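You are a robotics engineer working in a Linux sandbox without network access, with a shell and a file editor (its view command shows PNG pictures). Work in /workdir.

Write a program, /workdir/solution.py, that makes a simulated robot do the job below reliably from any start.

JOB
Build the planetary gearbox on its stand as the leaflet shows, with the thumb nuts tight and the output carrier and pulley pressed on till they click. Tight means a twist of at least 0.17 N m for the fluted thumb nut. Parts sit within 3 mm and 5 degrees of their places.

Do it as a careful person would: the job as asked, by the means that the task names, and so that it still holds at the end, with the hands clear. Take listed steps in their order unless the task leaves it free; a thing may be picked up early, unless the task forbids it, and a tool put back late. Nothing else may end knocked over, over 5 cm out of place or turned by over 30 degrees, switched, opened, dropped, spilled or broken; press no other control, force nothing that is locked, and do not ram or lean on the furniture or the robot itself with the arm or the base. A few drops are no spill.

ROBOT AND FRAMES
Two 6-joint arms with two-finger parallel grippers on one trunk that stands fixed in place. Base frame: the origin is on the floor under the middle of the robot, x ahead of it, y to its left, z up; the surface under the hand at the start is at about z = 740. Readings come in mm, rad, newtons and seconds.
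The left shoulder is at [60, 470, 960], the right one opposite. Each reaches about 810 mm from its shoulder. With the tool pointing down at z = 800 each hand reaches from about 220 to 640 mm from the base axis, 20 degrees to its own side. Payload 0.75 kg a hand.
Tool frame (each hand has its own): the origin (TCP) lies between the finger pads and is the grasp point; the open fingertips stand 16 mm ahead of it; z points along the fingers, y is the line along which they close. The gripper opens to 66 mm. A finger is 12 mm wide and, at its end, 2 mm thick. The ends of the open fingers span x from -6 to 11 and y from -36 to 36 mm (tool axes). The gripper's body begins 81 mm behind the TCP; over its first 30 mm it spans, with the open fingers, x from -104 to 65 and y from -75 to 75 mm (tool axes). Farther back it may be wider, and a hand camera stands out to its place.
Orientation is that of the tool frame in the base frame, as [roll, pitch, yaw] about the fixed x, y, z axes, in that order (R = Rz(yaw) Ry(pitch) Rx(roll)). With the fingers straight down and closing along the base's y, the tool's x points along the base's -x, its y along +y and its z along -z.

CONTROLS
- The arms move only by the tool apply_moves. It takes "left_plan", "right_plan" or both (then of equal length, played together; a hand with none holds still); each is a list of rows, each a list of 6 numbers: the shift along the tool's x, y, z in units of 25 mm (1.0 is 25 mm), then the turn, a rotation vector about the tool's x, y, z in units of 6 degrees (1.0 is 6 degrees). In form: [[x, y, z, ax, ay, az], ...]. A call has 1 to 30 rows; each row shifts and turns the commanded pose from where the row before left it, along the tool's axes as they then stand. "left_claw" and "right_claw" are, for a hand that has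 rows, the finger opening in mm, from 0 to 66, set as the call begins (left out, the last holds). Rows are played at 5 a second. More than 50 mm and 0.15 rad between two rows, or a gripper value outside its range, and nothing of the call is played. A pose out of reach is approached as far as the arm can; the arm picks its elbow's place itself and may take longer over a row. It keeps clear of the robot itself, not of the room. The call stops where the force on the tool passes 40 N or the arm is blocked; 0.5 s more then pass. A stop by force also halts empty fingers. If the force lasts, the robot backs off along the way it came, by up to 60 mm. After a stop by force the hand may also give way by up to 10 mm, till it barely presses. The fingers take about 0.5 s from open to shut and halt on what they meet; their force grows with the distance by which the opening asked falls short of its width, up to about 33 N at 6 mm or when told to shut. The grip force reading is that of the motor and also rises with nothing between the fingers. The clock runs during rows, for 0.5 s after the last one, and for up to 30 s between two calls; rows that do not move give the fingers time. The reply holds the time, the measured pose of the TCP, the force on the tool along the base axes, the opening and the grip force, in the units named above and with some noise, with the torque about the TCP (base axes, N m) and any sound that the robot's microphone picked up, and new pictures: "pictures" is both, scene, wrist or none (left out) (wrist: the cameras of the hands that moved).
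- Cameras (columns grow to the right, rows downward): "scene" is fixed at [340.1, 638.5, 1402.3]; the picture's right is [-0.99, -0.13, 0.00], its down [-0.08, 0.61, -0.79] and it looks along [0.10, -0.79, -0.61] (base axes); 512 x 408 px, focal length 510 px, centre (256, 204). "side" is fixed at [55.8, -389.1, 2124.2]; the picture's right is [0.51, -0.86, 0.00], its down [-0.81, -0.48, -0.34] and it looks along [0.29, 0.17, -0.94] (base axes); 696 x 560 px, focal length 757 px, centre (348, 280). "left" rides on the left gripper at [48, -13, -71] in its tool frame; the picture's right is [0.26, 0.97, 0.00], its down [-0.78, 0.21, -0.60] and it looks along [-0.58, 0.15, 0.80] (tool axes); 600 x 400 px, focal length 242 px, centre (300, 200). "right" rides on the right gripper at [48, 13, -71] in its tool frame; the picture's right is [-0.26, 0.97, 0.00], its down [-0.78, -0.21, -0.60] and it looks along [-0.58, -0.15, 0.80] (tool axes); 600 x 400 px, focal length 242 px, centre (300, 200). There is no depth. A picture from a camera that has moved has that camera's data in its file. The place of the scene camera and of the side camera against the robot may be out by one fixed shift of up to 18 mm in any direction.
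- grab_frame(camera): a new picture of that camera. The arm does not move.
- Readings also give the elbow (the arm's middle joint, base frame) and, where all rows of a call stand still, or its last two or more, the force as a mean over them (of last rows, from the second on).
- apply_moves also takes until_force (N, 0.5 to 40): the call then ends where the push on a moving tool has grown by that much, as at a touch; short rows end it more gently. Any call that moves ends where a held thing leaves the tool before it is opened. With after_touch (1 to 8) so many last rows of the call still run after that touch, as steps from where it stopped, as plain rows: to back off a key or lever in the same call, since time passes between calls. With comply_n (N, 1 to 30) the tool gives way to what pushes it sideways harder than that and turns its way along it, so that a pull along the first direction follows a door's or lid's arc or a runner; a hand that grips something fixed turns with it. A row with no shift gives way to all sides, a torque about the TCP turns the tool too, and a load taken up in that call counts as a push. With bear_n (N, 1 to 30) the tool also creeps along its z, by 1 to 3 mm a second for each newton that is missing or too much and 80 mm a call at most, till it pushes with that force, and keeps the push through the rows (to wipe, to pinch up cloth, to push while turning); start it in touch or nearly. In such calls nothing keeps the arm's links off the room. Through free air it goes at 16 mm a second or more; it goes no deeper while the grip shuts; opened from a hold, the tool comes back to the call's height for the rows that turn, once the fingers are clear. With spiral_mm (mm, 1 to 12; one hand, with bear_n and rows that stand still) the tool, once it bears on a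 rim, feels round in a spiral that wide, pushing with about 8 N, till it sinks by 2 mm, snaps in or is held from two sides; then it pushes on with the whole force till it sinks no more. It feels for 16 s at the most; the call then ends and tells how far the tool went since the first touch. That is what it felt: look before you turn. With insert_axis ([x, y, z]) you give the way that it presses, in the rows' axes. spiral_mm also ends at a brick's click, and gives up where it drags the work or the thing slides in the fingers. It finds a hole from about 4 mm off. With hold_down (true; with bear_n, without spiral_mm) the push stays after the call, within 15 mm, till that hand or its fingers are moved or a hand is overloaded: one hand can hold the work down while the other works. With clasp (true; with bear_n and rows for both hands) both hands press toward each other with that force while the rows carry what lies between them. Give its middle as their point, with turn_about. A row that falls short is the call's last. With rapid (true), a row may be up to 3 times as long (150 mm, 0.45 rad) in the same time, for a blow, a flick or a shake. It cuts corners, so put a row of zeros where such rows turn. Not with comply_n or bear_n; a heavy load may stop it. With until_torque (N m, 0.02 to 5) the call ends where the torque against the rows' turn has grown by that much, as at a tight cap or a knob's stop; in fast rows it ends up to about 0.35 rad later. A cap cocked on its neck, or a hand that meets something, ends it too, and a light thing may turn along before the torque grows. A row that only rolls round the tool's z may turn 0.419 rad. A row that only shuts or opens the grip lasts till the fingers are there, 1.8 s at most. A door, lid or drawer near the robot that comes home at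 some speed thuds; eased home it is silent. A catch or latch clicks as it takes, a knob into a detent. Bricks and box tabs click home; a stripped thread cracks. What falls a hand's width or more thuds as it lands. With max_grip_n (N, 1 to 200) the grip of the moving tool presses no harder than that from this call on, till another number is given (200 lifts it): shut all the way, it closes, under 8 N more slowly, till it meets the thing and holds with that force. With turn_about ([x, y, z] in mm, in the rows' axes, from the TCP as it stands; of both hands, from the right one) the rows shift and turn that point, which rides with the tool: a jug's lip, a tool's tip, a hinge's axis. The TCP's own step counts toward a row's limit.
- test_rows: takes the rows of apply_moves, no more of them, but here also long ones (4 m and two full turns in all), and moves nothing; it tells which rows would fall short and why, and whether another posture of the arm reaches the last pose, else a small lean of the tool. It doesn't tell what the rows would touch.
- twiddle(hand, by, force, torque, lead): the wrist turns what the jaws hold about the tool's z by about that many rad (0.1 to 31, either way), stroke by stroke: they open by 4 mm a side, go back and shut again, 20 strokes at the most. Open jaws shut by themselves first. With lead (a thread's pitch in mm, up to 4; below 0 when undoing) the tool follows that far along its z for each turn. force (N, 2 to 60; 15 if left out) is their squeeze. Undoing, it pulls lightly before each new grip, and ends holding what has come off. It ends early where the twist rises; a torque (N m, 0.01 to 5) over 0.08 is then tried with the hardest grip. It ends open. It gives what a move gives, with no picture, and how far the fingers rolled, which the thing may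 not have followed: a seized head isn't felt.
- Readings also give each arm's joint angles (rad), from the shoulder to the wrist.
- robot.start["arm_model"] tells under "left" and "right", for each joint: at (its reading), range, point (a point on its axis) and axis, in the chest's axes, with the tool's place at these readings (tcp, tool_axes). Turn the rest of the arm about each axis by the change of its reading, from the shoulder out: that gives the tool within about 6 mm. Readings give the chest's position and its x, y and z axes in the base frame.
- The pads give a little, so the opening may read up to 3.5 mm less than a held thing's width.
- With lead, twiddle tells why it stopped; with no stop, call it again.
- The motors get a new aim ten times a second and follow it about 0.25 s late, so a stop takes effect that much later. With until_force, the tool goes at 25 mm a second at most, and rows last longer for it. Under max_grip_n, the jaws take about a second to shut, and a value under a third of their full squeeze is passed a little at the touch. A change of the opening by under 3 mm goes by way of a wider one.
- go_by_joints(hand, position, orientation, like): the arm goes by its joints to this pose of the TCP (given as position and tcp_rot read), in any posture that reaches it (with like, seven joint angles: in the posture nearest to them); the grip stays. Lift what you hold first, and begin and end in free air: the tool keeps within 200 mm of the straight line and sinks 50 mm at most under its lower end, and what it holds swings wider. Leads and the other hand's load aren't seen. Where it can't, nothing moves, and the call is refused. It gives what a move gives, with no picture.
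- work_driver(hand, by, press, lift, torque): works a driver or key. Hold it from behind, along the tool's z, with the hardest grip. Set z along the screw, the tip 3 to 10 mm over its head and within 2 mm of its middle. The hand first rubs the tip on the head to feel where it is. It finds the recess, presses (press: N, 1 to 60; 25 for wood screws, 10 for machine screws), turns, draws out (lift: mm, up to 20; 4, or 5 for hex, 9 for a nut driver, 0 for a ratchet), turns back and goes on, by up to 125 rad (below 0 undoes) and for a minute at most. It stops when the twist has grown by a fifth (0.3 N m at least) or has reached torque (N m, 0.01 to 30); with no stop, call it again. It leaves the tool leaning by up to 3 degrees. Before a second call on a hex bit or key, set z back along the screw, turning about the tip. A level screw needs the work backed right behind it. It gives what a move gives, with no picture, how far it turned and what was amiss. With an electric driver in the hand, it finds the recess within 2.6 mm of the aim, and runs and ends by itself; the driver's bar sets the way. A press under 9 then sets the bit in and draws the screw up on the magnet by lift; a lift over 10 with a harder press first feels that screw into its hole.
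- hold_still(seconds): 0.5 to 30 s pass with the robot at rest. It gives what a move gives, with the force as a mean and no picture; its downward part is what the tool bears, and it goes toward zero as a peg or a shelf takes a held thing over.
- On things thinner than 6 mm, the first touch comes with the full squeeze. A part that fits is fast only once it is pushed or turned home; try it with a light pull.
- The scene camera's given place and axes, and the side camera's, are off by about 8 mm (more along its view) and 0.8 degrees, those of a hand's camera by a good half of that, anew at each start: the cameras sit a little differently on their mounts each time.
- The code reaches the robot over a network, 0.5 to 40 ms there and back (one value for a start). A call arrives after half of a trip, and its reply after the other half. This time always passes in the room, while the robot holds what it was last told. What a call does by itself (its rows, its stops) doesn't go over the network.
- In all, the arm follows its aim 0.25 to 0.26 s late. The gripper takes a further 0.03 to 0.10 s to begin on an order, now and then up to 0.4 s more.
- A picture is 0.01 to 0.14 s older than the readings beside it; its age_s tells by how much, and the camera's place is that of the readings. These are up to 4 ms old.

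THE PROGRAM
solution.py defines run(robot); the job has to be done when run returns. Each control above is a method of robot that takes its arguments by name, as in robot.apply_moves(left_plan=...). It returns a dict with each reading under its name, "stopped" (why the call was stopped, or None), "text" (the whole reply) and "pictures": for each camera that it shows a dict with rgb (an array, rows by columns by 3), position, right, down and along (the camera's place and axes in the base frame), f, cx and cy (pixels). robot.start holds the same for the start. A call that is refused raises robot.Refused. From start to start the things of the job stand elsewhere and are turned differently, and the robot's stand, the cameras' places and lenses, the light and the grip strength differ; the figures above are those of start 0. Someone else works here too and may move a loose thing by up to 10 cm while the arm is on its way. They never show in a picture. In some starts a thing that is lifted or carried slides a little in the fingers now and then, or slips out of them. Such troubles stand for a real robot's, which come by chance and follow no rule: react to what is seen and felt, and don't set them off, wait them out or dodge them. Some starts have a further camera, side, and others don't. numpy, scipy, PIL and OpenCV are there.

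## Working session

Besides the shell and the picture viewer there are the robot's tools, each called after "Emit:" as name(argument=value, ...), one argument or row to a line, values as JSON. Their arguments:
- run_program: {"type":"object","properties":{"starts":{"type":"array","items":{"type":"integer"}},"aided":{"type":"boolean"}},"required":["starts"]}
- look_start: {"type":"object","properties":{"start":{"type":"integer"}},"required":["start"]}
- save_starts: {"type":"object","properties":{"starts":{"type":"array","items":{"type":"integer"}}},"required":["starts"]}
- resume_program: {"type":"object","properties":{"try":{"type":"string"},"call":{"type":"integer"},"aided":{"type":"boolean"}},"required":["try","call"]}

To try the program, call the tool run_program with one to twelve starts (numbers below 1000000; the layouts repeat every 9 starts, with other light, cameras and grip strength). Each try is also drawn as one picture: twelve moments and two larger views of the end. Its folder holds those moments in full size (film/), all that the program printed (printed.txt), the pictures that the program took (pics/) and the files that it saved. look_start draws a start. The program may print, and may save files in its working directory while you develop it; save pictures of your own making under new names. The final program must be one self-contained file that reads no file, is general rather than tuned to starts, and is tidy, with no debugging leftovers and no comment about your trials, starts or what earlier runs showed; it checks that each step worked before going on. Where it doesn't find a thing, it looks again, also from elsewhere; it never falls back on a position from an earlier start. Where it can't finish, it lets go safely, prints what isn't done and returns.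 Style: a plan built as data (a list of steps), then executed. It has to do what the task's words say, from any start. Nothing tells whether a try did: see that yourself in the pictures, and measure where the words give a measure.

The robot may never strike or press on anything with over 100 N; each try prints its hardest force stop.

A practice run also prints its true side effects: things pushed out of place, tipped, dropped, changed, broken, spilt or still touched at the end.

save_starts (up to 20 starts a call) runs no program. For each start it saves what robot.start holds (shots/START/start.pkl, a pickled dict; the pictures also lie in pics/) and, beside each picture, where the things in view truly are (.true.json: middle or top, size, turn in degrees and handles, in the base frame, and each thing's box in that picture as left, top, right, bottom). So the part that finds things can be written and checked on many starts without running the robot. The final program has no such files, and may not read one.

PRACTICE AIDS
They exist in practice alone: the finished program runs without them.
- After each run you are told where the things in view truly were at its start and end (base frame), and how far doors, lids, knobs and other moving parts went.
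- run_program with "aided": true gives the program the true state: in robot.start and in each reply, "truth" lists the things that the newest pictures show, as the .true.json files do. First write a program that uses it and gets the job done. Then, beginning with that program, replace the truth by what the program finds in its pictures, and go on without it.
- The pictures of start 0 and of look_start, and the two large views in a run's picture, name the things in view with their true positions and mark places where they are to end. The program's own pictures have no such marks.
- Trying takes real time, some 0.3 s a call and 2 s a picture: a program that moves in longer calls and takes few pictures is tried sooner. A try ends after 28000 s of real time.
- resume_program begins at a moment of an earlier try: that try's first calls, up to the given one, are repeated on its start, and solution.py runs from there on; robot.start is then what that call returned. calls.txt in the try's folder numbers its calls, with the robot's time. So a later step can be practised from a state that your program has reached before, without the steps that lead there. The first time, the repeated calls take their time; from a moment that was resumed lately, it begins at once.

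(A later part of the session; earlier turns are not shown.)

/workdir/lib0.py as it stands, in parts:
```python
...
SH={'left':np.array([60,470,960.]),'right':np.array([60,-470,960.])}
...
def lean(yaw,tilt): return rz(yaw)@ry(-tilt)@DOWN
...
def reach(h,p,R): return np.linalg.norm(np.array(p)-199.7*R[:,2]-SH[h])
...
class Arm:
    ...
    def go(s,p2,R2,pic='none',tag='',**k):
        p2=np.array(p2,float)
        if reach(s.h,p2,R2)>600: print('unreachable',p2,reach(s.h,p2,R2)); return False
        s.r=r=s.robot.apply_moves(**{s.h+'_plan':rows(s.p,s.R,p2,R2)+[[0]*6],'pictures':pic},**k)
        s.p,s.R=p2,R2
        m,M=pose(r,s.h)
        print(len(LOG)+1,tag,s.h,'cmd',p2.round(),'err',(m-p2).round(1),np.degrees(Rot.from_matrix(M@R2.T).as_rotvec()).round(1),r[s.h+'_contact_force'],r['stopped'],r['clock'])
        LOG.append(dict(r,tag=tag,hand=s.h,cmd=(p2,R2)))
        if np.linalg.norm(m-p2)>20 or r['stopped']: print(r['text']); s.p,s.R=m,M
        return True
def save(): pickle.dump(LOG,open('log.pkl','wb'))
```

```bash
cd /workdir; ls runs/004_start0; grep leaf runs/004_start0/printed.txt | cut -c1-100; cat > mont.py <<'E'
import sys,cv2,numpy as np
def mont(ims,cols,out,scale=1):
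    ims=[cv2.resize(i,None,fx=scale,fy=scale,interpolation=cv2.INTER_CUBIC if scale>1 else cv2.INTER_AREA) for i in ims]
    H=max(i.shape[0] for i in ims);W=max(i.shape[1] for i in ims)
    ims=[np.pad(i,((0,H-i.shape[0]),(0,W-i.shape[1]),(0,0))) for i in ims]
    while len(ims)%cols: ims.append(ims[0]*0)
    cv2.imwrite(out,np.vstack([np.hstack(ims[i:i+cols]) for i in range(0,len(ims),cols)])[...,::-1])
E
python3 -c "
import pickle;from mont import *
L=pickle.load(open('runs/004_start0/log.pkl','rb'))
ims=[l['pictures']['right']['rgb'][::-1,::-1] for l in L if l['tag'].startswith('leaf')]
mont([ims[i] for i in (1,3,4,6,8,9,10,12,14)],3,'v/a.png')
"
```

```text
calls.txt
film
film.png
log.pkl
pics
printed.txt
solution.py
3 leaf -300 215 70 right cmd [ 803. -313.  979.] err [ 1.  -0.3 -3.3] [-0.   0.8 -0. ] [-6.6, -1.1, 
4 leaf -220 215 100 right cmd [ 778. -247.  996.] err [  1.9   2.5 -22.1] [-0.4  2.  -0.1] [7.9, 2.9
5 leaf -140 215 130 right cmd [ 753. -188. 1012.] err [-1.5  1.  -0.6] [-0.1 -0.2  0. ] [6.1, 2.4, -
6 leaf -60 215 160 right cmd [ 728. -135. 1028.] err [-1.3 -1.1  1.4] [-0.4 -0.3  0.3] [-1.9, -1.0, 
7 leaf 20 215 200 right cmd [ 694.  -96. 1050.] err [-1.9  2.  -0.1] [-0.4 -0.5  0.3] [6.4, 4.7, 0.1
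8 leaf 20 130 140 right cmd [698. -61. 946.] err [-0.2 -1.8 17.5] [-0.1 -1.2  0. ] [-5.1, -3.3, 0.5]
9 leaf -60 130 100 right cmd [ 732. -107.  924.] err [ 1.3 -5.4 16.1] [-0.2 -1.2 -0.1] [-4.1, -2.9, 
10 leaf -140 130 60 right cmd [ 765. -162.  903.] err [ 1.9 -6.2 19.5] [ 0.3 -1.4 -0.2] [-4.8, -3.2,
11 leaf -220 130 50 right cmd [ 774. -234.  897.] err [  0.    0.8 -24.7] [-0.4  1.5  0. ] [5.7, 3.2
12 leaf -300 130 50 right cmd [ 774. -309.  897.] err [1.5 4.  1.6] [-0.  -0.   0.2] [5.6, 2.8, -1.1
13 leaf -300 45 120 right cmd [ 669. -327.  864.] err [77.1 18.7 27.9] [ 0.5  0.3 -0.7] [2.6, 2.0, -
14 leaf -220 45 120 right cmd [ 669. -259.  864.] err [ 74.8 -50.2  27.7] [ 0.2  0.3 -6.1] [3.1, 2.5
15 leaf -140 45 120 right cmd [ 669. -190.  864.] err [-2.2  4.6  1.2] [-0.5 -0.4  0.4] [3.4, 0.6, -
16 leaf -60 45 120 right cmd [ 669. -122.  864.] err [-3.8  3.9 13.7] [ 0.4 -1.8  0. ] [-2.6, -0.4, 
17 leaf 20 45 120 right cmd [669. -52. 864.] err [-3.5  5.3 14.2] [-0.3 -2.   0.2] [-2.8, -2.9, 2.7]
```

View /workdir/v/a.png

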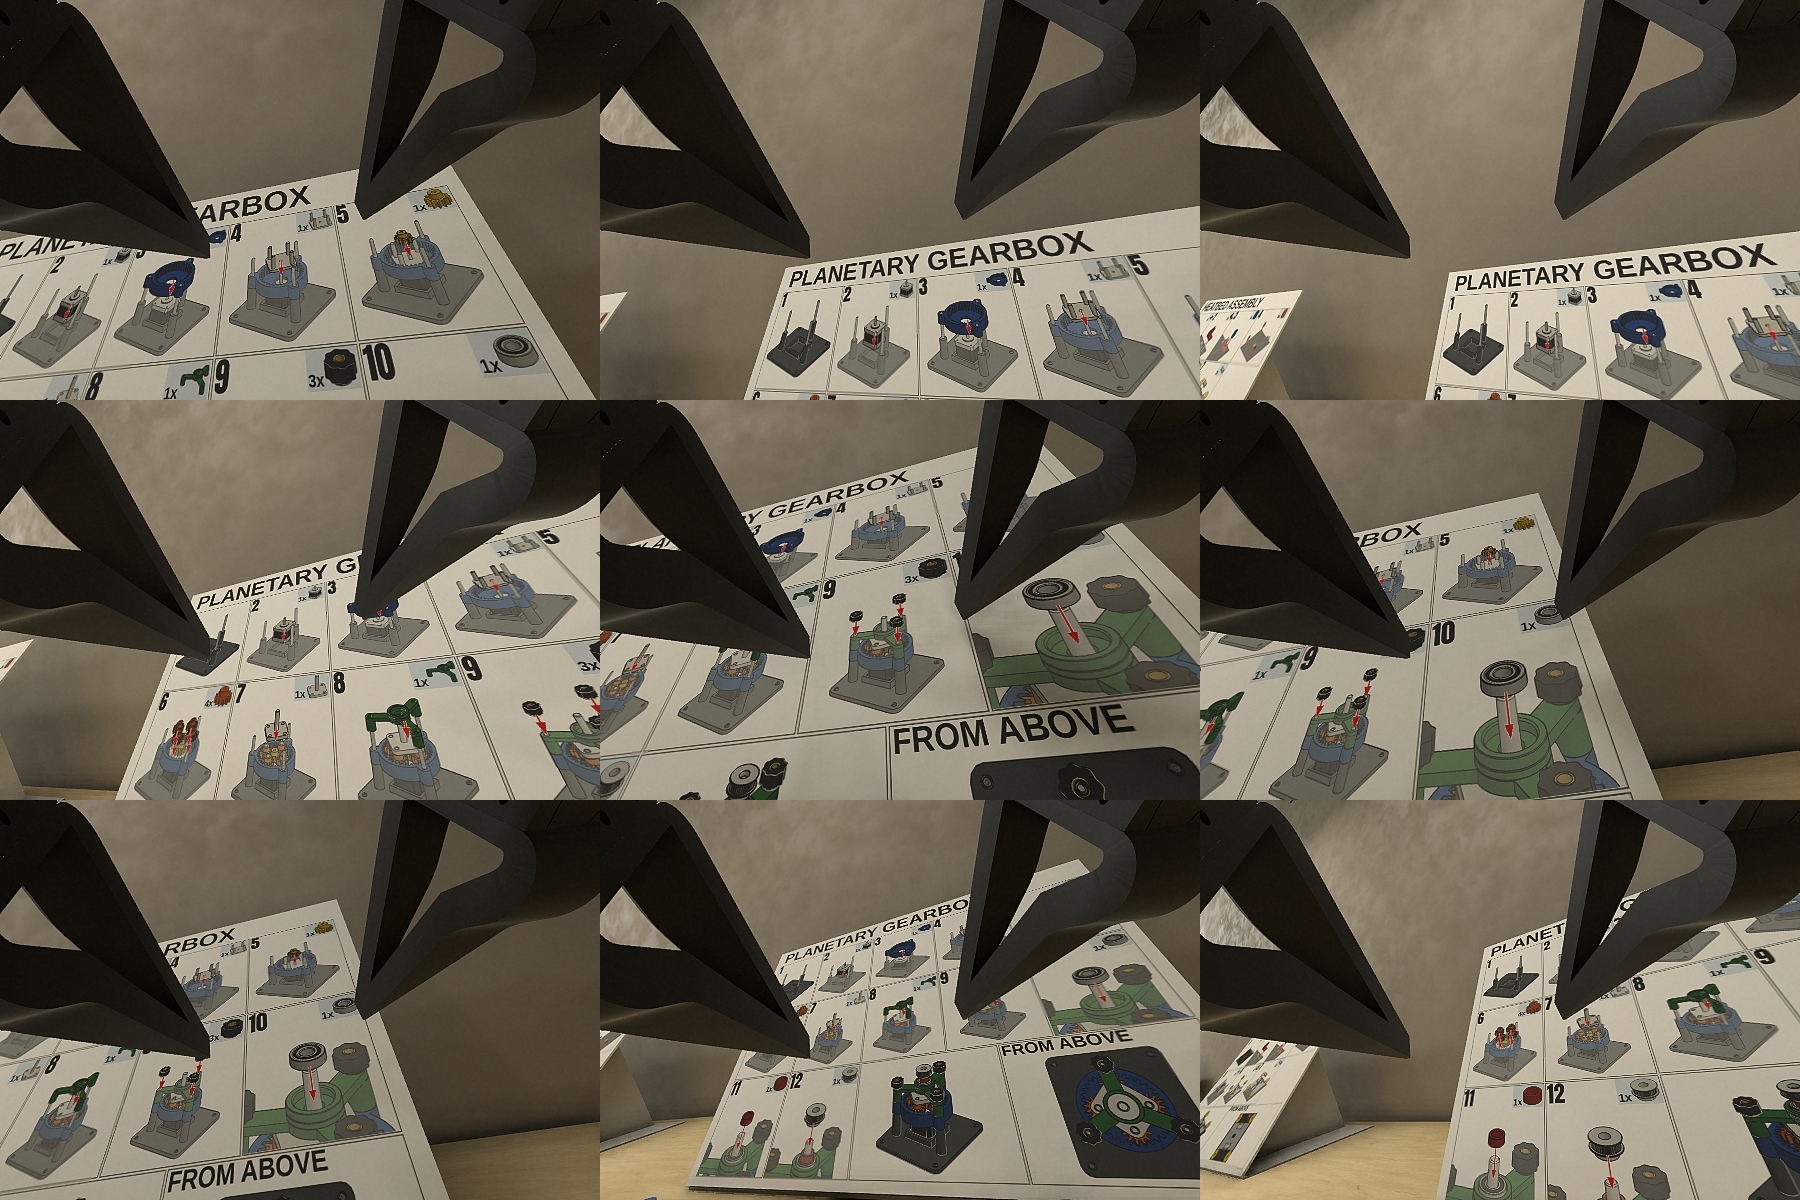

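```bash
cd /workdir; cat lib0.py > solution.py; cat >> solution.py <<'E'
def run(robot):
    L,R=Arm(robot,'left'),Arm(robot,'right')
    L.go([400,300,950],lean(-20,20))
    R.go([500,-300,950],lean(10,40))
    b=np.array([731,0,740.]);up=np.array([160,0,246.]);up/=np.linalg.norm(up);n=np.array([-up[2],0,up[0]])
    def look(A,y,s,t=42):
        for dist in range(45,300,5):
            p=b+up*(s+12)+n*dist+[0,y,0]
            yaw=np.degrees(np.arctan2(p[1]-SH[A.h][1],p[0]-60))*.8
            Rm=lean(yaw,t)
            p[1]-=np.tan(np.radians(yaw))*dist
            if reach(A.h,p,Rm)<597 and p[2]>815: break
        A.go(p,Rm,'wrist',f'leaf {y} {s} {dist}')
    for s,ys in ((215,(-300,-220)),(130,(-60,-140,-220,-300)),(45,(-290,-150,-30))):
        for y in ys: look(R,y,s)
    R.go([500,-300,950],lean(10,40))
    L.go([600,150,950],lean(-20,50))
    for s,y in ((130,30),(130,-40),(45,40),(45,-20)): look(L,y,s,48)
    save()
E
```

```text
(no output)
```

Emit:
run_program(
  starts=[0],
)

```text
start 0: the program ran to its end; ended at 31 s after 17 calls; force stops 0; side effects: none; picture: runs/005_start0/film.png
truly, at the start (base frame, mm): sun gear middle [351.0, -125.0, 749.0], turned -113.0 degrees; bare stepper motor middle [408.0, -50.0, 771.0], turned -55.0 degrees; ring gear housing middle [639.0, 43.0, 751.0], turned -88.0 degrees; pinned planet carrier middle [616.0, 197.0, 755.0], turned -69.0 degrees; bearing bridge middle [654.0, -227.0, 758.0], turned -88.0 degrees; sealed bearing middle [575.0, -262.0, 744.0], turned -115.0 degrees; spacer collar middle [474.0, -424.0, 744.0], turned -96.0 degrees; planet gear middle [453.0, -200.0, 749.0], turned 68.0 degrees; planet gear middle [440.0, -275.0, 749.0], turned 150.0 degrees; planet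 gear middle [450.0, -138.0, 749.0], turned 18.0 degrees; planet gear middle [548.0, -204.0, 749.0], turned 87.0 degrees; output carrier middle [557.0, -354.0, 765.0], turned -91.0 degrees; belt pulley middle [342.0, -339.0, 748.0], turned -108.0 degrees; fluted thumb nut middle [633.0, -425.0, 748.0], turned -78.0 degrees; fluted thumb nut middle [706.0, -447.0, 748.0], turned -114.0 degrees; fluted thumb nut middle [435.0, -505.0, 748.0], turned -64.0 degrees
truly, at the end (base frame, mm): sun gear middle [351.0, -125.0, 749.0], turned -113.0 degrees; bare stepper motor middle [408.0, -50.0, 771.0], turned -55.0 degrees; ring gear housing middle [639.0, 43.0, 751.0], turned -88.0 degrees; pinned planet carrier middle [616.0, 197.0, 755.0], turned -69.0 degrees; bearing bridge middle [654.0, -227.0, 758.0], turned -88.0 degrees; sealed bearing middle [575.0, -262.0, 744.0], turned -115.0 degrees; spacer collar middle [474.0, -424.0, 744.0], turned -96.0 degrees; planet gear middle [453.0, -200.0, 749.0], turned 68.0 degrees; planet gear middle [440.0, -275.0, 749.0], turned 150.0 degrees; planet gear middle [450.0, -138.0, 749.0], turned 18.0 degrees; planet gear middle [548.0, -204.0, 749.0], turned 87.0 degrees; output carrier middle [557.0, -354.0, 765.0], turned -91.0 degrees; belt pulley middle [342.0, -339.0, 748.0], turned -108.0 degrees; fluted thumb nut middle [633.0, -425.0, 748.0], turned -78.0 degrees; fluted thumb nut middle [706.0, -447.0, 748.0], turned -114.0 degrees; fluted thumb nut middle [435.0, -505.0, 748.0], turned -64.0 degrees
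osition: [-0.0, 0.0, 960.0]
chest axes: [[1.0, 0.0, 0.0], [0.0, 1.0, 0.0], [0.0, 0.0, 1.0]]
10 leaf -150 45 50 right cmd [ 720. -169.  815.] err [ 1.2  1.7 20.8] [ 0.2 -1.5  0.4] [-6.3, -3.1, 0.0] None 18.1
clock: 18.1
left_position: [399.1, 299.8, 945.5]
left_tcp_rot: [-3.128, 0.343, 2.798]
left_contact_force: [0.8, -0.9, 0.2]
left_torque: [0.02, 0.03, 0.0]
left_finger_gap: 66.1
left_gripper_force: 0.2
left_joint angles: [0.482, -0.059, 0.0, 2.075, -0.045, 0.784, 0.162]
left_elbow: [97.0, 451.1, 1263.2]
right_position: [721.4, -167.2, 835.8]
right_tcp_rot: [-3.133, 0.758, -2.768]
right_contact_force: [-6.3, -3.1, 0.0]
right_torque: [0.03, -0.1, 0.01]
right_finger_gap: 66.1
right_gripper_force: 0.1
right_joint angles: [0.445, 1.119, 0.0, 0.642, -0.096, 0.628, 0.129]
right_elbow: [326.9, -343.1, 1037.0]
right joints allow a turn about the tool's z of: [2.793, -3.142]
chest position: [-0.0, 0.0, 960.0]
chest axes: [[1.0, 0.0, 0.0], [0.0, 1.0, 0.0], [0.0, 0.0, 1.0]]
11 leaf -30 45 100 right cmd [678. -84. 842.] err [ 0.7 -0.  -3.2] [-0.3 -0.   0. ] [-4.7, -2.2, -0.2] None 19.8
12  right cmd [ 500. -300.  950.] err [ 2.   1.7 -5.7] [0.  0.2 0.1] [2.9, 1.7, -0.3] None 22.8
13  left cmd [600. 150. 950.] err [-1.8  2.4 -0.9] [-0.3  1.1  0.5] [-1.7, 1.6, -0.1] None 25.3
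14 leaf 30 130 135 left cmd [695. 101. 933.] err [-2.9 -2.2 -5.1] [-0.1  1.  -0. ] [-6.1, 3.6, 0.1] None 26.8
15 leaf -40 130 170 left cmd [666.  67. 952.] err [ -1.7  -2.6 -19.1] [ 0.2  1.6 -0. ] [6.0, -5.4, -0.5] None 28.0
16 leaf 40 45 80 left cmd [695.  81. 831.] err [-3.3 -5.   5.8] [-0.6  0.4 -0. ] [-7.6, 5.2, 2.4] None 29.7
17 leaf -20 45 110 left cmd [670.  46. 848.] err [ -5.7  -1.  -21.9] [ 0.4  1.8 -0.2] [4.3, -3.8, -2.3] None 30.9
clock: 30.9
left_position: [664.2, 45.2, 825.9]
left_tcp_rot: [-3.126, 0.808, 2.608]
left_contact_force: [4.3, -3.8, -2.3]
left_torque: [-0.01, -0.02, 0.0]
left_finger_gap: 66.1
left_gripper_force: 0.1
left_joint angles: [0.627, 1.176, 0.0, 0.583, -0.093, 0.578, 0.141]
left_elbow: [303.2, 293.8, 1019.9]
right_position: [501.1, -299.1, 944.6]
right_tcp_rot: [-3.141, 0.693, -2.967]
right_contact_force: [1.7, 0.9, -1.5]
right_torque: [0.01, -0.06, 0.04]
right_finger_gap: 66.1
right_gripper_force: 0.1
right_joint angles: [0.44, 0.106, 0.0, 2.002, -0.45, 0.394, 0.627]
right_elbow: [143.1, -431.2, 1251.9]
left joints allow a turn about the tool's z of: [3.142, -2.793]
chest position: [-0.0, 0.0, 960.0]
chest axes: [[1.0, 0.0, 0.0], [0.0, 1.0, 0.0], [0.0, 0.0, 1.0]]
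```

```bash
cd /workdir; python3 -c "
import pickle;from mont import *
L=pickle.load(open('runs/005_start0/log.pkl','rb'))
b=np.array([731,0,740.]);up=np.array([160,0,246.]);up/=np.linalg.norm(up)
ims=[]
for l in L:
  if l['tag'].startswith('leaf'):
    _,y,s,d=l['tag'].split();y=float(y);s=float(s)
    p=l['pictures'][l['hand']]
    S,Y=np.meshgrid(np.arange(s+55,s-65,-.25),np.arange(y+70,y-70,-.25),indexing='ij')
    P=b+up*S[...,None]+Y[...,None]*[0,1,0]-p['position']
    z=P@p['along'];u=P@p['right']/z*p['f']+p['cx']-.5;v=P@p['down']/z*p['f']+p['cy']-.5
    ims.append(cv2.remap(p['rgb'],u.astype('f4'),v.astype('f4'),cv2.INTER_CUBIC))
mont([ims[i] for i in (0,1,9,2,3,4,6,7,11)],3,'v/a.png')
"
```

```text
(no output)
```

View /workdir/v/a.png

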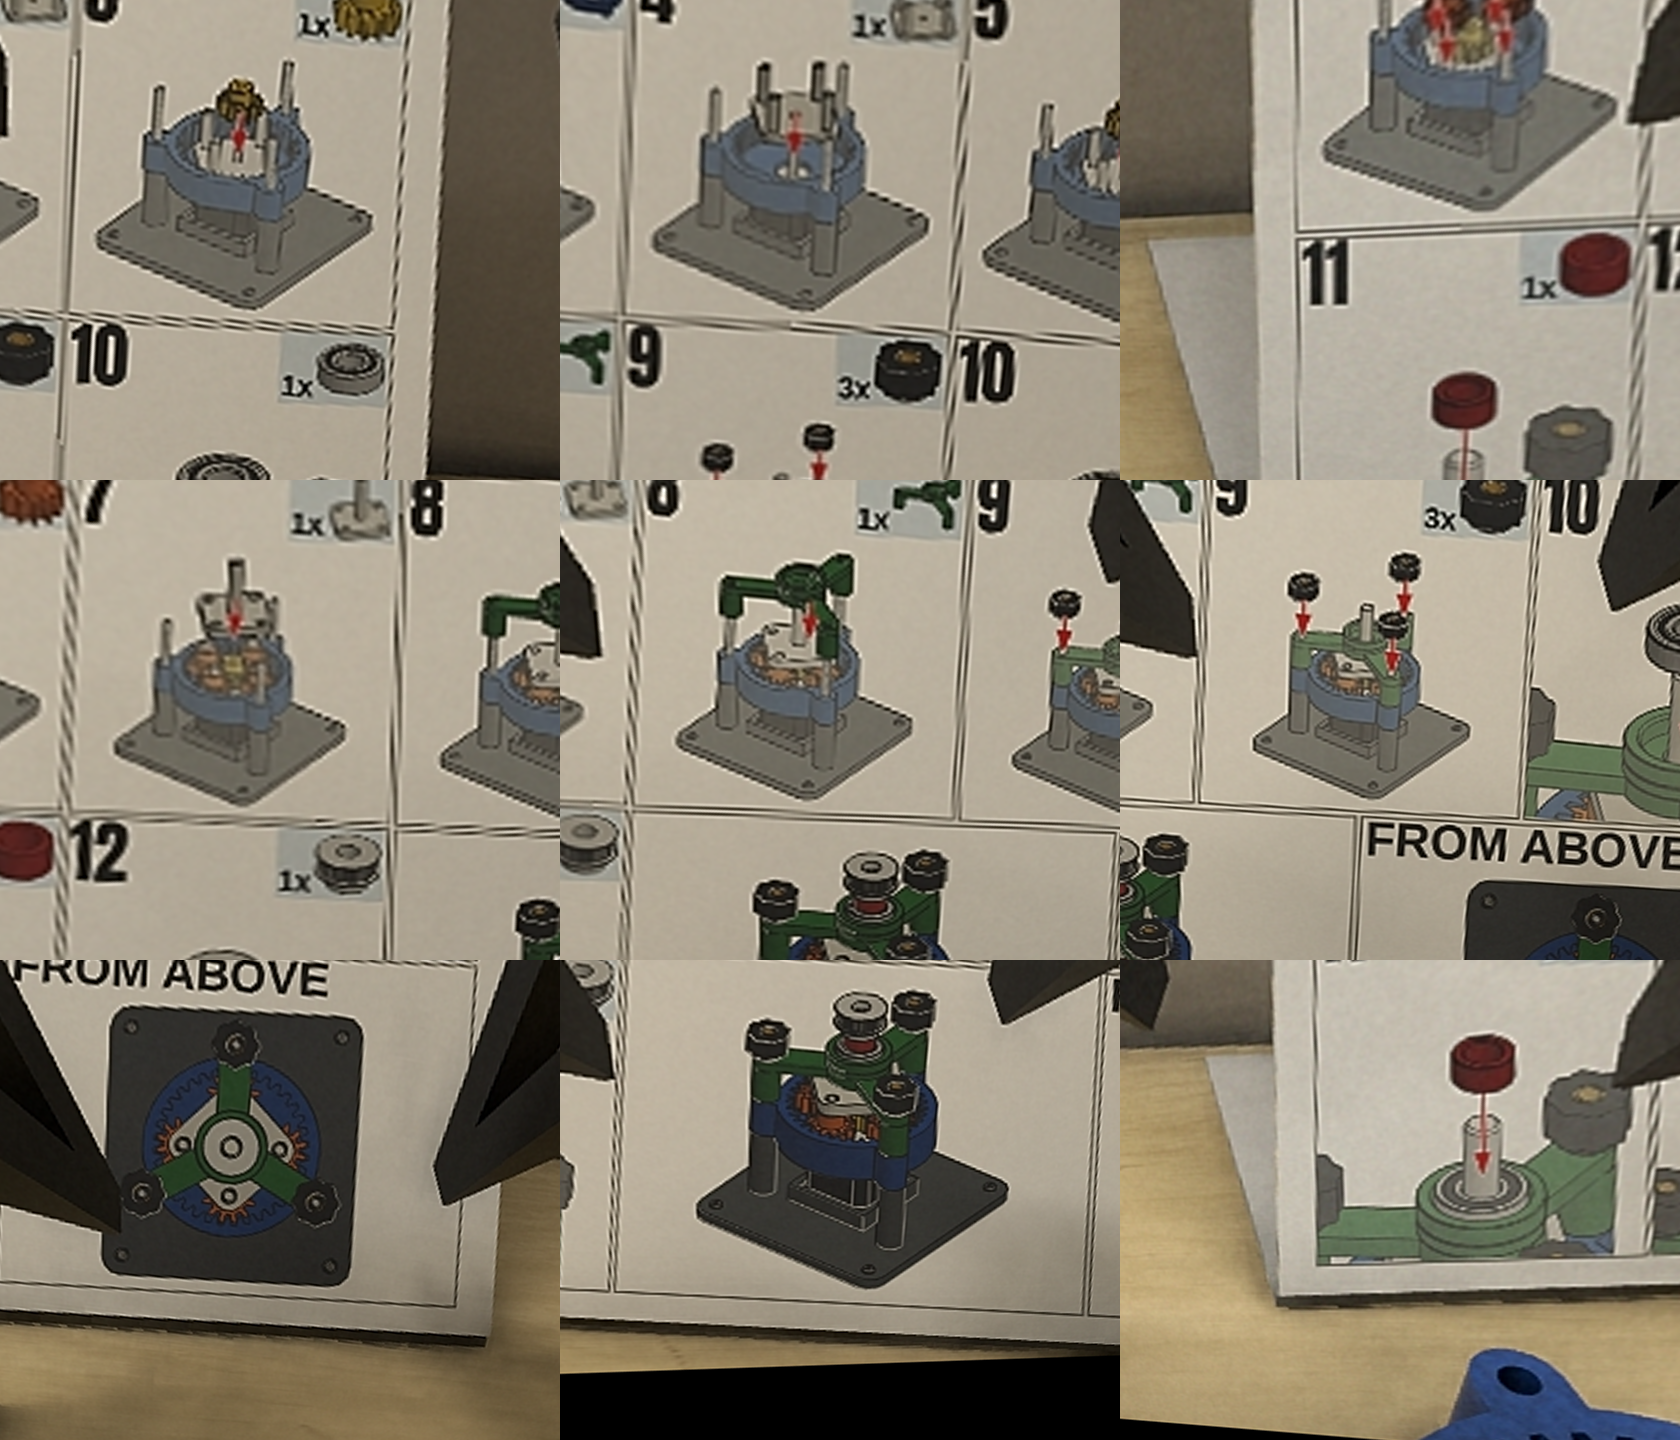

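```bash
cd /workdir; sed -i "s/print(r\['text'\]); s.p,s.R=m,M/print(r['text'].split(chr(10))[-5:-2])/" lib0.py; cat lib0.py > solution.py; cat >> solution.py <<'E'
def run(robot):
    L,R=Arm(robot,'left'),Arm(robot,'right')
    # gripper seen by the other hand
    L.go([330,90,900],lean(-70,15))
    for yaw in (90,45,0,-45,-90):
        R.go([380,-90,890],lean(yaw,0))
        robot.grab_frame(camera='left')
        L.go(L.p,L.R,'wrist',f'grip {yaw}')
    R.go([380,-90,890],lean(0,0),right_claw=0)
    L.go(L.p,L.R,'both','grip shut')
    R.go([380,-90,890],lean(0,0),'wrist','gap 0',right_claw=0)
    for g in (10,20,30,40,50,66): R.go([380,-90,890],lean(0,0),'wrist',f'gap {g}',right_claw=g)
    L.go([400,300,950],lean(-20,20))
    def views(A,name,c,top,dist=115):
        c=np.array(c,float)
        az=np.degrees(np.arctan2(c[1]-SH[A.h][1],c[0]-60))
        A.go([c[0]-60*np.cos(np.radians(az)),c[1]-60*np.sin(np.radians(az)),900],lean(az,35))
        for dy,t in ((0,-10),(0,10),(-30,30),(0,30),(30,30),(0,42)):
            Rm=lean(az+dy,t)
            sg=1 if A.h=='right' else -1
            for d in range(dist,300,5):
                p=c-Rm@(np.array([48,13*sg,-71])+d*np.array([-.3,-.08*sg,.95]))
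                if p[2]>top+42 and reach(A.h,p,Rm)<597: break
            else: continue
            A.go(p,Rm,'wrist',f'{name} {dy} {t} {d}')
    views(R,'pulley',[342,-339,748],760)
    views(R,'sun',[351,-125,749],765)
    views(R,'planet',[440,-275,749],760)
    views(R,'collar',[474,-424,744],750)
    views(R,'nut',[435,-505,748],756)
    views(R,'out',[557,-354,760],792)
    views(R,'bearing',[575,-262,744],765)
    views(R,'bridge',[654,-227,760],780)
    views(R,'motor',[408,-50,771],805)
    views(R,'stand',[535,-94,771],850)
    R.go([400,-300,950],lean(10,30))
    views(L,'carrier',[616,197,750],775)
    views(L,'ring',[639,43,750],775)
    save()
E
```

```text
(no output)
```

Emit:
run_program(
  starts=[0],
  aided=true,
)

```text
start 0: the program ran to its end; ended at 172 s after 104 calls; force stops 0; side effects: none; picture: runs/006_start0/film.png
truly, at the start (base frame, mm): sun gear middle [351.0, -125.0, 749.0], turned -113.0 degrees; bare stepper motor middle [408.0, -50.0, 771.0], turned -55.0 degrees; ring gear housing middle [639.0, 43.0, 751.0], turned -88.0 degrees; pinned planet carrier middle [616.0, 197.0, 755.0], turned -69.0 degrees; bearing bridge middle [654.0, -227.0, 758.0], turned -88.0 degrees; sealed bearing middle [575.0, -262.0, 744.0], turned -115.0 degrees; spacer collar middle [474.0, -424.0, 744.0], turned -96.0 degrees; planet gear middle [453.0, -200.0, 749.0], turned 68.0 degrees; planet gear middle [440.0, -275.0, 749.0], turned 150.0 degrees; planet gear middle [450.0, -138.0, 749.0], turned 18.0 degrees; planet gear middle [548.0, -204.0, 749.0], turned 87.0 degrees; output carrier middle [557.0, -354.0, 765.0], turned -91.0 degrees; belt pulley middle [342.0, -339.0, 748.0], turned -108.0 degrees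; fluted thumb nut middle [633.0, -425.0, 748.0], turned -78.0 degrees; fluted thumb nut middle [706.0, -447.0, 748.0], turned -114.0 degrees; fluted thumb nut middle [435.0, -505.0, 748.0], turned -64.0 degrees
truly, at the end (base frame, mm): sun gear middle [351.0, -125.0, 749.0], turned -113.0 degrees; bare stepper motor middle [408.0, -50.0, 771.0], turned -55.0 degrees; ring gear housing middle [639.0, 43.0, 751.0], turned -88.0 degrees; pinned planet carrier middle [616.0, 197.0, 755.0], turned -69.0 degrees; bearing bridge middle [654.0, -227.0, 758.0], turned -88.0 degrees; sealed bearing middle [575.0, -262.0, 744.0], turned -115.0 degrees; spacer collar middle [474.0, -424.0, 744.0], turned -96.0 degrees; planet gear middle [453.0, -200.0, 749.0], turned 68.0 degrees; planet gear middle [440.0, -275.0, 749.0], turned 150.0 degrees; planet gear middle [450.0, -138.0, 749.0], turned 18.0 degrees; planet gear middle [548.0, -204.0, 749.0], turned 87.0 degrees; output carrier middle [557.0, -354.0, 765.0], turned -91.0 degrees; belt pulley middle [342.0, -339.0, 748.0], turned -108.0 degrees; fluted thumb nut middle [633.0, -425.0, 748.0], turned -78.0 degrees; fluted thumb nut middle [706.0, -447.0, 748.0], turned -114.0 degrees; fluted thumb nut middle [435.0, -505.0, 748.0], turned -64.0 degrees
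and 0.017 rad)", "right joints allow a turn about the tool's z of: [1.571, -4.887]"]
85 stand 0 30 240 right cmd [ 453. -151.  895.] err [ -21.7 -191.2    3.4] [ -5.2 -12.9  33.7] [-1.8, 0.6, 0.8] None 146.6
['right_joint angles: [0.12, 0.054, 0.0, 2.225, -2.285, -0.576, 1.267]', 'right_elbow: [134.9, -461.0, 1255.9]', "right joints allow a turn about the tool's z of: [1.745, -4.189]"]
86 stand 30 30 240 right cmd [ 493. -184.  895.] err [ -10.3 -162.9   16. ] [ -5.3 -12.6  33.8] [-2.4, -0.3, 0.3] None 148.3
['right_joint angles: [0.073, 0.284, 0.0, 1.791, -2.564, -1.0, 1.068]', 'right_elbow: [201.0, -459.9, 1231.1]', "right joints allow a turn about the tool's z of: [1.92, -4.014]"]
87 stand 0 42 285 right cmd [ 402. -187.  894.] err [  10.3 -214.8   -1.6] [ -5.  -12.5  34.2] [1.3, -0.8, -1.2] None 150.1
['right_joint angles: [-0.199, 0.086, 0.0, 2.325, -1.969, -0.838, 0.703]', 'right_elbow: [143.0, -487.0, 1254.0]', "right joints allow a turn about the tool's z of: [2.269, -3.665]"]
88  right cmd [ 400. -300.  950.] err [  54.5 -193.7    6.7] [ -4.1 -11.9  33.9] [0.0, -0.6, -0.9] None 151.8
['right_joint angles: [-0.309, -0.054, 0.0, 2.155, -2.328, -0.735, 1.484]', 'right_elbow: [101.1, -483.0, 1263.0]', "right joints allow a turn about the tool's z of: [1.571, -4.538]"]
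89  left cmd [562. 223. 900.] err [-5.2 -0.6 -1.1] [-0.7  0.8 -0.1] [-2.2, 1.8, 1.1] None 154.0
90 carrier 0 10 150 left cmd [608. 202. 821.] err [-3.8 -1.3  0.7] [-0.8  0.5 -0.3] [-5.1, 2.0, -0.1] None 155.5
91 carrier -30 30 160 left cmd [594. 231. 820.] err [ -3.9  -2.1 -13.4] [-0.4  1.4  0.2] [2.5, -0.6, -1.9] None 157.5
92 carrier 0 30 160 left cmd [580. 215. 820.] err [ -3.   -1.8 -12.9] [-0.3  1.4  0.1] [3.3, -1.7, -1.9] None 159.2
93 carrier 30 30 160 left cmd [576. 194. 820.] err [-3.7 -0.7  0.1] [-0.8  0.6 -0.1] [-2.8, 2.1, 0.4] None 161.0
94 carrier 0 42 175 left cmd [555. 226. 818.] err [ -2.5  -3.6 -10. ] [0.3 1.6 0.9] [2.6, -1.9, -1.7] None 162.7
95  left cmd [591.  79. 900.] err [ 0.1 -0.   0.2] [-0.4  0.9  1.3] [-3.3, 4.2, 0.6] None 164.7
96 ring -30 30 175 left cmd [617.  90. 830.] err [ 2.3  0.6 -1.9] [-0.1  1.3  1.3] [-6.4, 3.5, 0.7] None 166.4
97 ring 0 30 160 left cmd [607.  67. 820.] err [  0.6   0.9 -17. ] [0.4 1.9 1. ] [4.0, -3.5, -1.1] None 168.1
98 ring 30 30 175 left cmd [588.  48. 830.] err [ 5.6 -4.1 17.4] [-1.5  0.1  1.2] [-8.4, 7.4, 1.9] None 169.9
99 ring 0 42 175 left cmd [584.  82. 818.] err [  0.6  -0.3 -15. ] [0.2 1.9 1.1] [3.8, -3.4, -1.3] None 171.6
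```

```bash
cd /workdir; cut -c1-90 runs/006_start0/printed.txt | awk '{print $1,$2,$3,$4,$5}' | tr '\n' ';'; python3 -c "
import pickle;from mont import *
L=pickle.load(open('runs/006_start0/log.pkl','rb'))
mont([l['pictures']['left']['rgb'][::-1,::-1] for l in L if l['tag'].startswith('grip')],3,'v/a.png')
"
```

```text
1 left cmd [330. 90.;2 right cmd [380. -90.;3 grip 90 left cmd;4 right cmd [380. -90.;5 grip 45 left cmd;6 right cmd [380. -90.;7 grip 0 left cmd;8 right cmd [380. -90.;9 grip -45 left cmd;10 right cmd [380. -90.;11 grip -90 left cmd;12 right cmd [380. -90.;13 grip shut left cmd;14 gap 0 right cmd;15 gap 10 right cmd;16 gap 20 right cmd;17 gap 30 right cmd;18 gap 40 right cmd;19 gap 50 right cmd;20 gap 66 right cmd;21 left cmd [400. 300.;22 right cmd [ 288.;23 pulley 0 -10 135;24 pulley 0 10 135;25 pulley -30 30 140;26 pulley 0 30 140;27 pulley 30 30 140;28 pulley 0 42 150;['right_joint angles: [0.958, 0.18, 0.0,;29 right cmd [ 312.;['right_joint angles: [0.84, 0.161, 0.0,;30 sun 0 -10 140;['right_joint angles: [0.637, 0.902, 0.0,;31 sun 0 10 140;['right_joint angles: [0.689, 0.63, 0.0,;32 sun -30 30 145;['right_joint angles: [0.892, 0.569, 0.0,;33 sun 0 30 145;['right_joint angles: [0.775, 0.469, 0.0,;34 sun 30 30 145;['right_joint angles: [0.595, 0.456, 0.0,;35 sun 0 42 160;['right_elbow: [199.8, -359.2, 1208.0]', "right;36 right cmd [ 387.;['right_joint angles: [0.407, 0.154, 0.0,;37 planet 0 -10 135;['right_joint angles: [0.346, 0.979, 0.0,;38 planet 0 10 130;['right_joint angles: [0.354, 0.677, 0.0,;39 planet -30 30 135;['right_joint angles: [0.513, 0.539, 0.0,;40 planet 0 30 135;['right_joint angles: [0.374, 0.463, 0.0,;41 planet 30 30 135;['right_joint angles: [0.22, 0.475, 0.0,;42 planet 0 42 150;['right_elbow: [218.0, -413.0, 1216.1]', "right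;43 right cmd [ 414.;['right_joint angles: [0.133, 0.131, 0.0,;44 collar 0 -10 130;['right_joint angles: [0.059, 0.948, 0.0,;45 collar 0 10 125;['right_joint angles: [0.065, 0.656, 0.0,;46 collar -30 30 130;['right_joint angles: [0.218, 0.524, 0.0,;47 collar 0 30 130;['right_joint angles: [0.08, 0.454, 0.0,;48 collar 30 30 130;['right_joint angles: [-0.063, 0.461, 0.0,;49 collar 0 42 140;['right_joint angles: [0.084, 0.375, 0.0,;50 right cmd [ 375.;['right_joint angles: [-0.002, -0.024, 0.0,;51 nut 0 -10 130;['right_joint angles: [-0.101, 0.74, 0.0,;52 nut 0 10 130;['right_joint angles: [-0.084, 0.485, 0.0,;53 nut -30 30 135;['right_joint angles: [0.099, 0.382, 0.0,;54 nut 0 30 135;['right_joint angles: [-0.054, 0.291, 0.0,;55 nut 30 30 135;['right_joint angles: [-0.227, 0.293, 0.0,;56 nut 0 42 140;['right_joint angles: [-0.044, 0.236, 0.0,;57 right cmd [ 499.;['right_joint angles: [0.195, 0.419, 0.0,;58 out 0 -10 155;['right_elbow: [356.1, -417.8, 1018.9]', 'right;59 out 0 10 155;['right_joint angles: [0.175, 0.667, 0.0,;60 out -30 30 170;['right_joint angles: [0.346, 0.531, 0.0,;61 out 0 30 170;['right_joint angles: [0.18, 0.45, 0.0,;62 out 30 30 170;['right_joint angles: [0.005, 0.461, 0.0,;63 out 0 42 190;['right_elbow: [230.1, -453.0, 1214.0]', "right;64 right cmd [ 519.;['right_elbow: [229.0, -451.0, 1213.8]', "right;65 bearing 0 10 145;['right_elbow: [229.0, -451.0, 1213.8]', "right;66 bearing -30 30 150;['right_elbow: [229.0, -451.0, 1213.8]', "right;67 bearing 0 30 150;['right_joint angles: [-0.037, 0.436, 0.0,;68 bearing 30 30 150;['right_joint angles: [-0.094, 0.571, 0.0,;69 bearing 0 42 170;['right_joint angles: [-0.166, 0.463, 0.0,;70 right cmd [ 598.;['right_joint angles: [0.059, 0.321, 0.0,;71 bridge 0 10 165;['right_joint angles: [0.234, 0.618, 0.0,;72 bridge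 -30 30 150;['right_joint angles: [0.253, 0.497, 0.0,;73 bridge 0 30 150;['right_joint angles: [0.117, 0.525, 0.0,;74 bridge 30 30 150;['right_joint angles: [0.049, 0.684, 0.0,;75 bridge 0 42 165;['right_joint angles: [0.019, 0.52, 0.0,;76 right cmd [370. -96.;['right_joint angles: [0.157, -0.194, 0.0,;77 motor 0 10 160;['right_joint angles: [0.59, 0.075, 0.0,;78 motor -30 30 170;['right_joint angles: [0.539, 0.007, 0.0,;79 motor 0 30 170;['right_joint angles: [0.251, 0.028, 0.0,;80 motor 30 30 170;['right_joint angles: [0.202, 0.134, 0.0,;81 motor 0 42 195;['right_joint angles: [-0.068, 0.105, 0.0,;82 right cmd [ 488.;['right_joint angles: [0.215, 0.037, 0.0,;83 stand 0 10 210;['right_elbow: [142.9, -433.9, 1252.0]', 'right;84 stand -30 30 240;['right_elbow: [99.0, -453.1, 1263.0]', "right;85 stand 0 30 240;['right_joint angles: [0.12, 0.054, 0.0,;86 stand 30 30 240;['right_joint angles: [0.073, 0.284, 0.0,;87 stand 0 42 285;['right_joint angles: [-0.199, 0.086, 0.0,;88 right cmd [ 400.;['right_joint angles: [-0.309, -0.054, 0.0,;89 left cmd [562. 223.;90 carrier 0 10 150;91 carrier -30 30 160;92 carrier 0 30 160;93 carrier 30 30 160;94 carrier 0 42 175;95 left cmd [591. 79.;96 ring -30 30 175;97 ring 0 30 160;98 ring 30 30 175;99 ring 0 42 175;
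```

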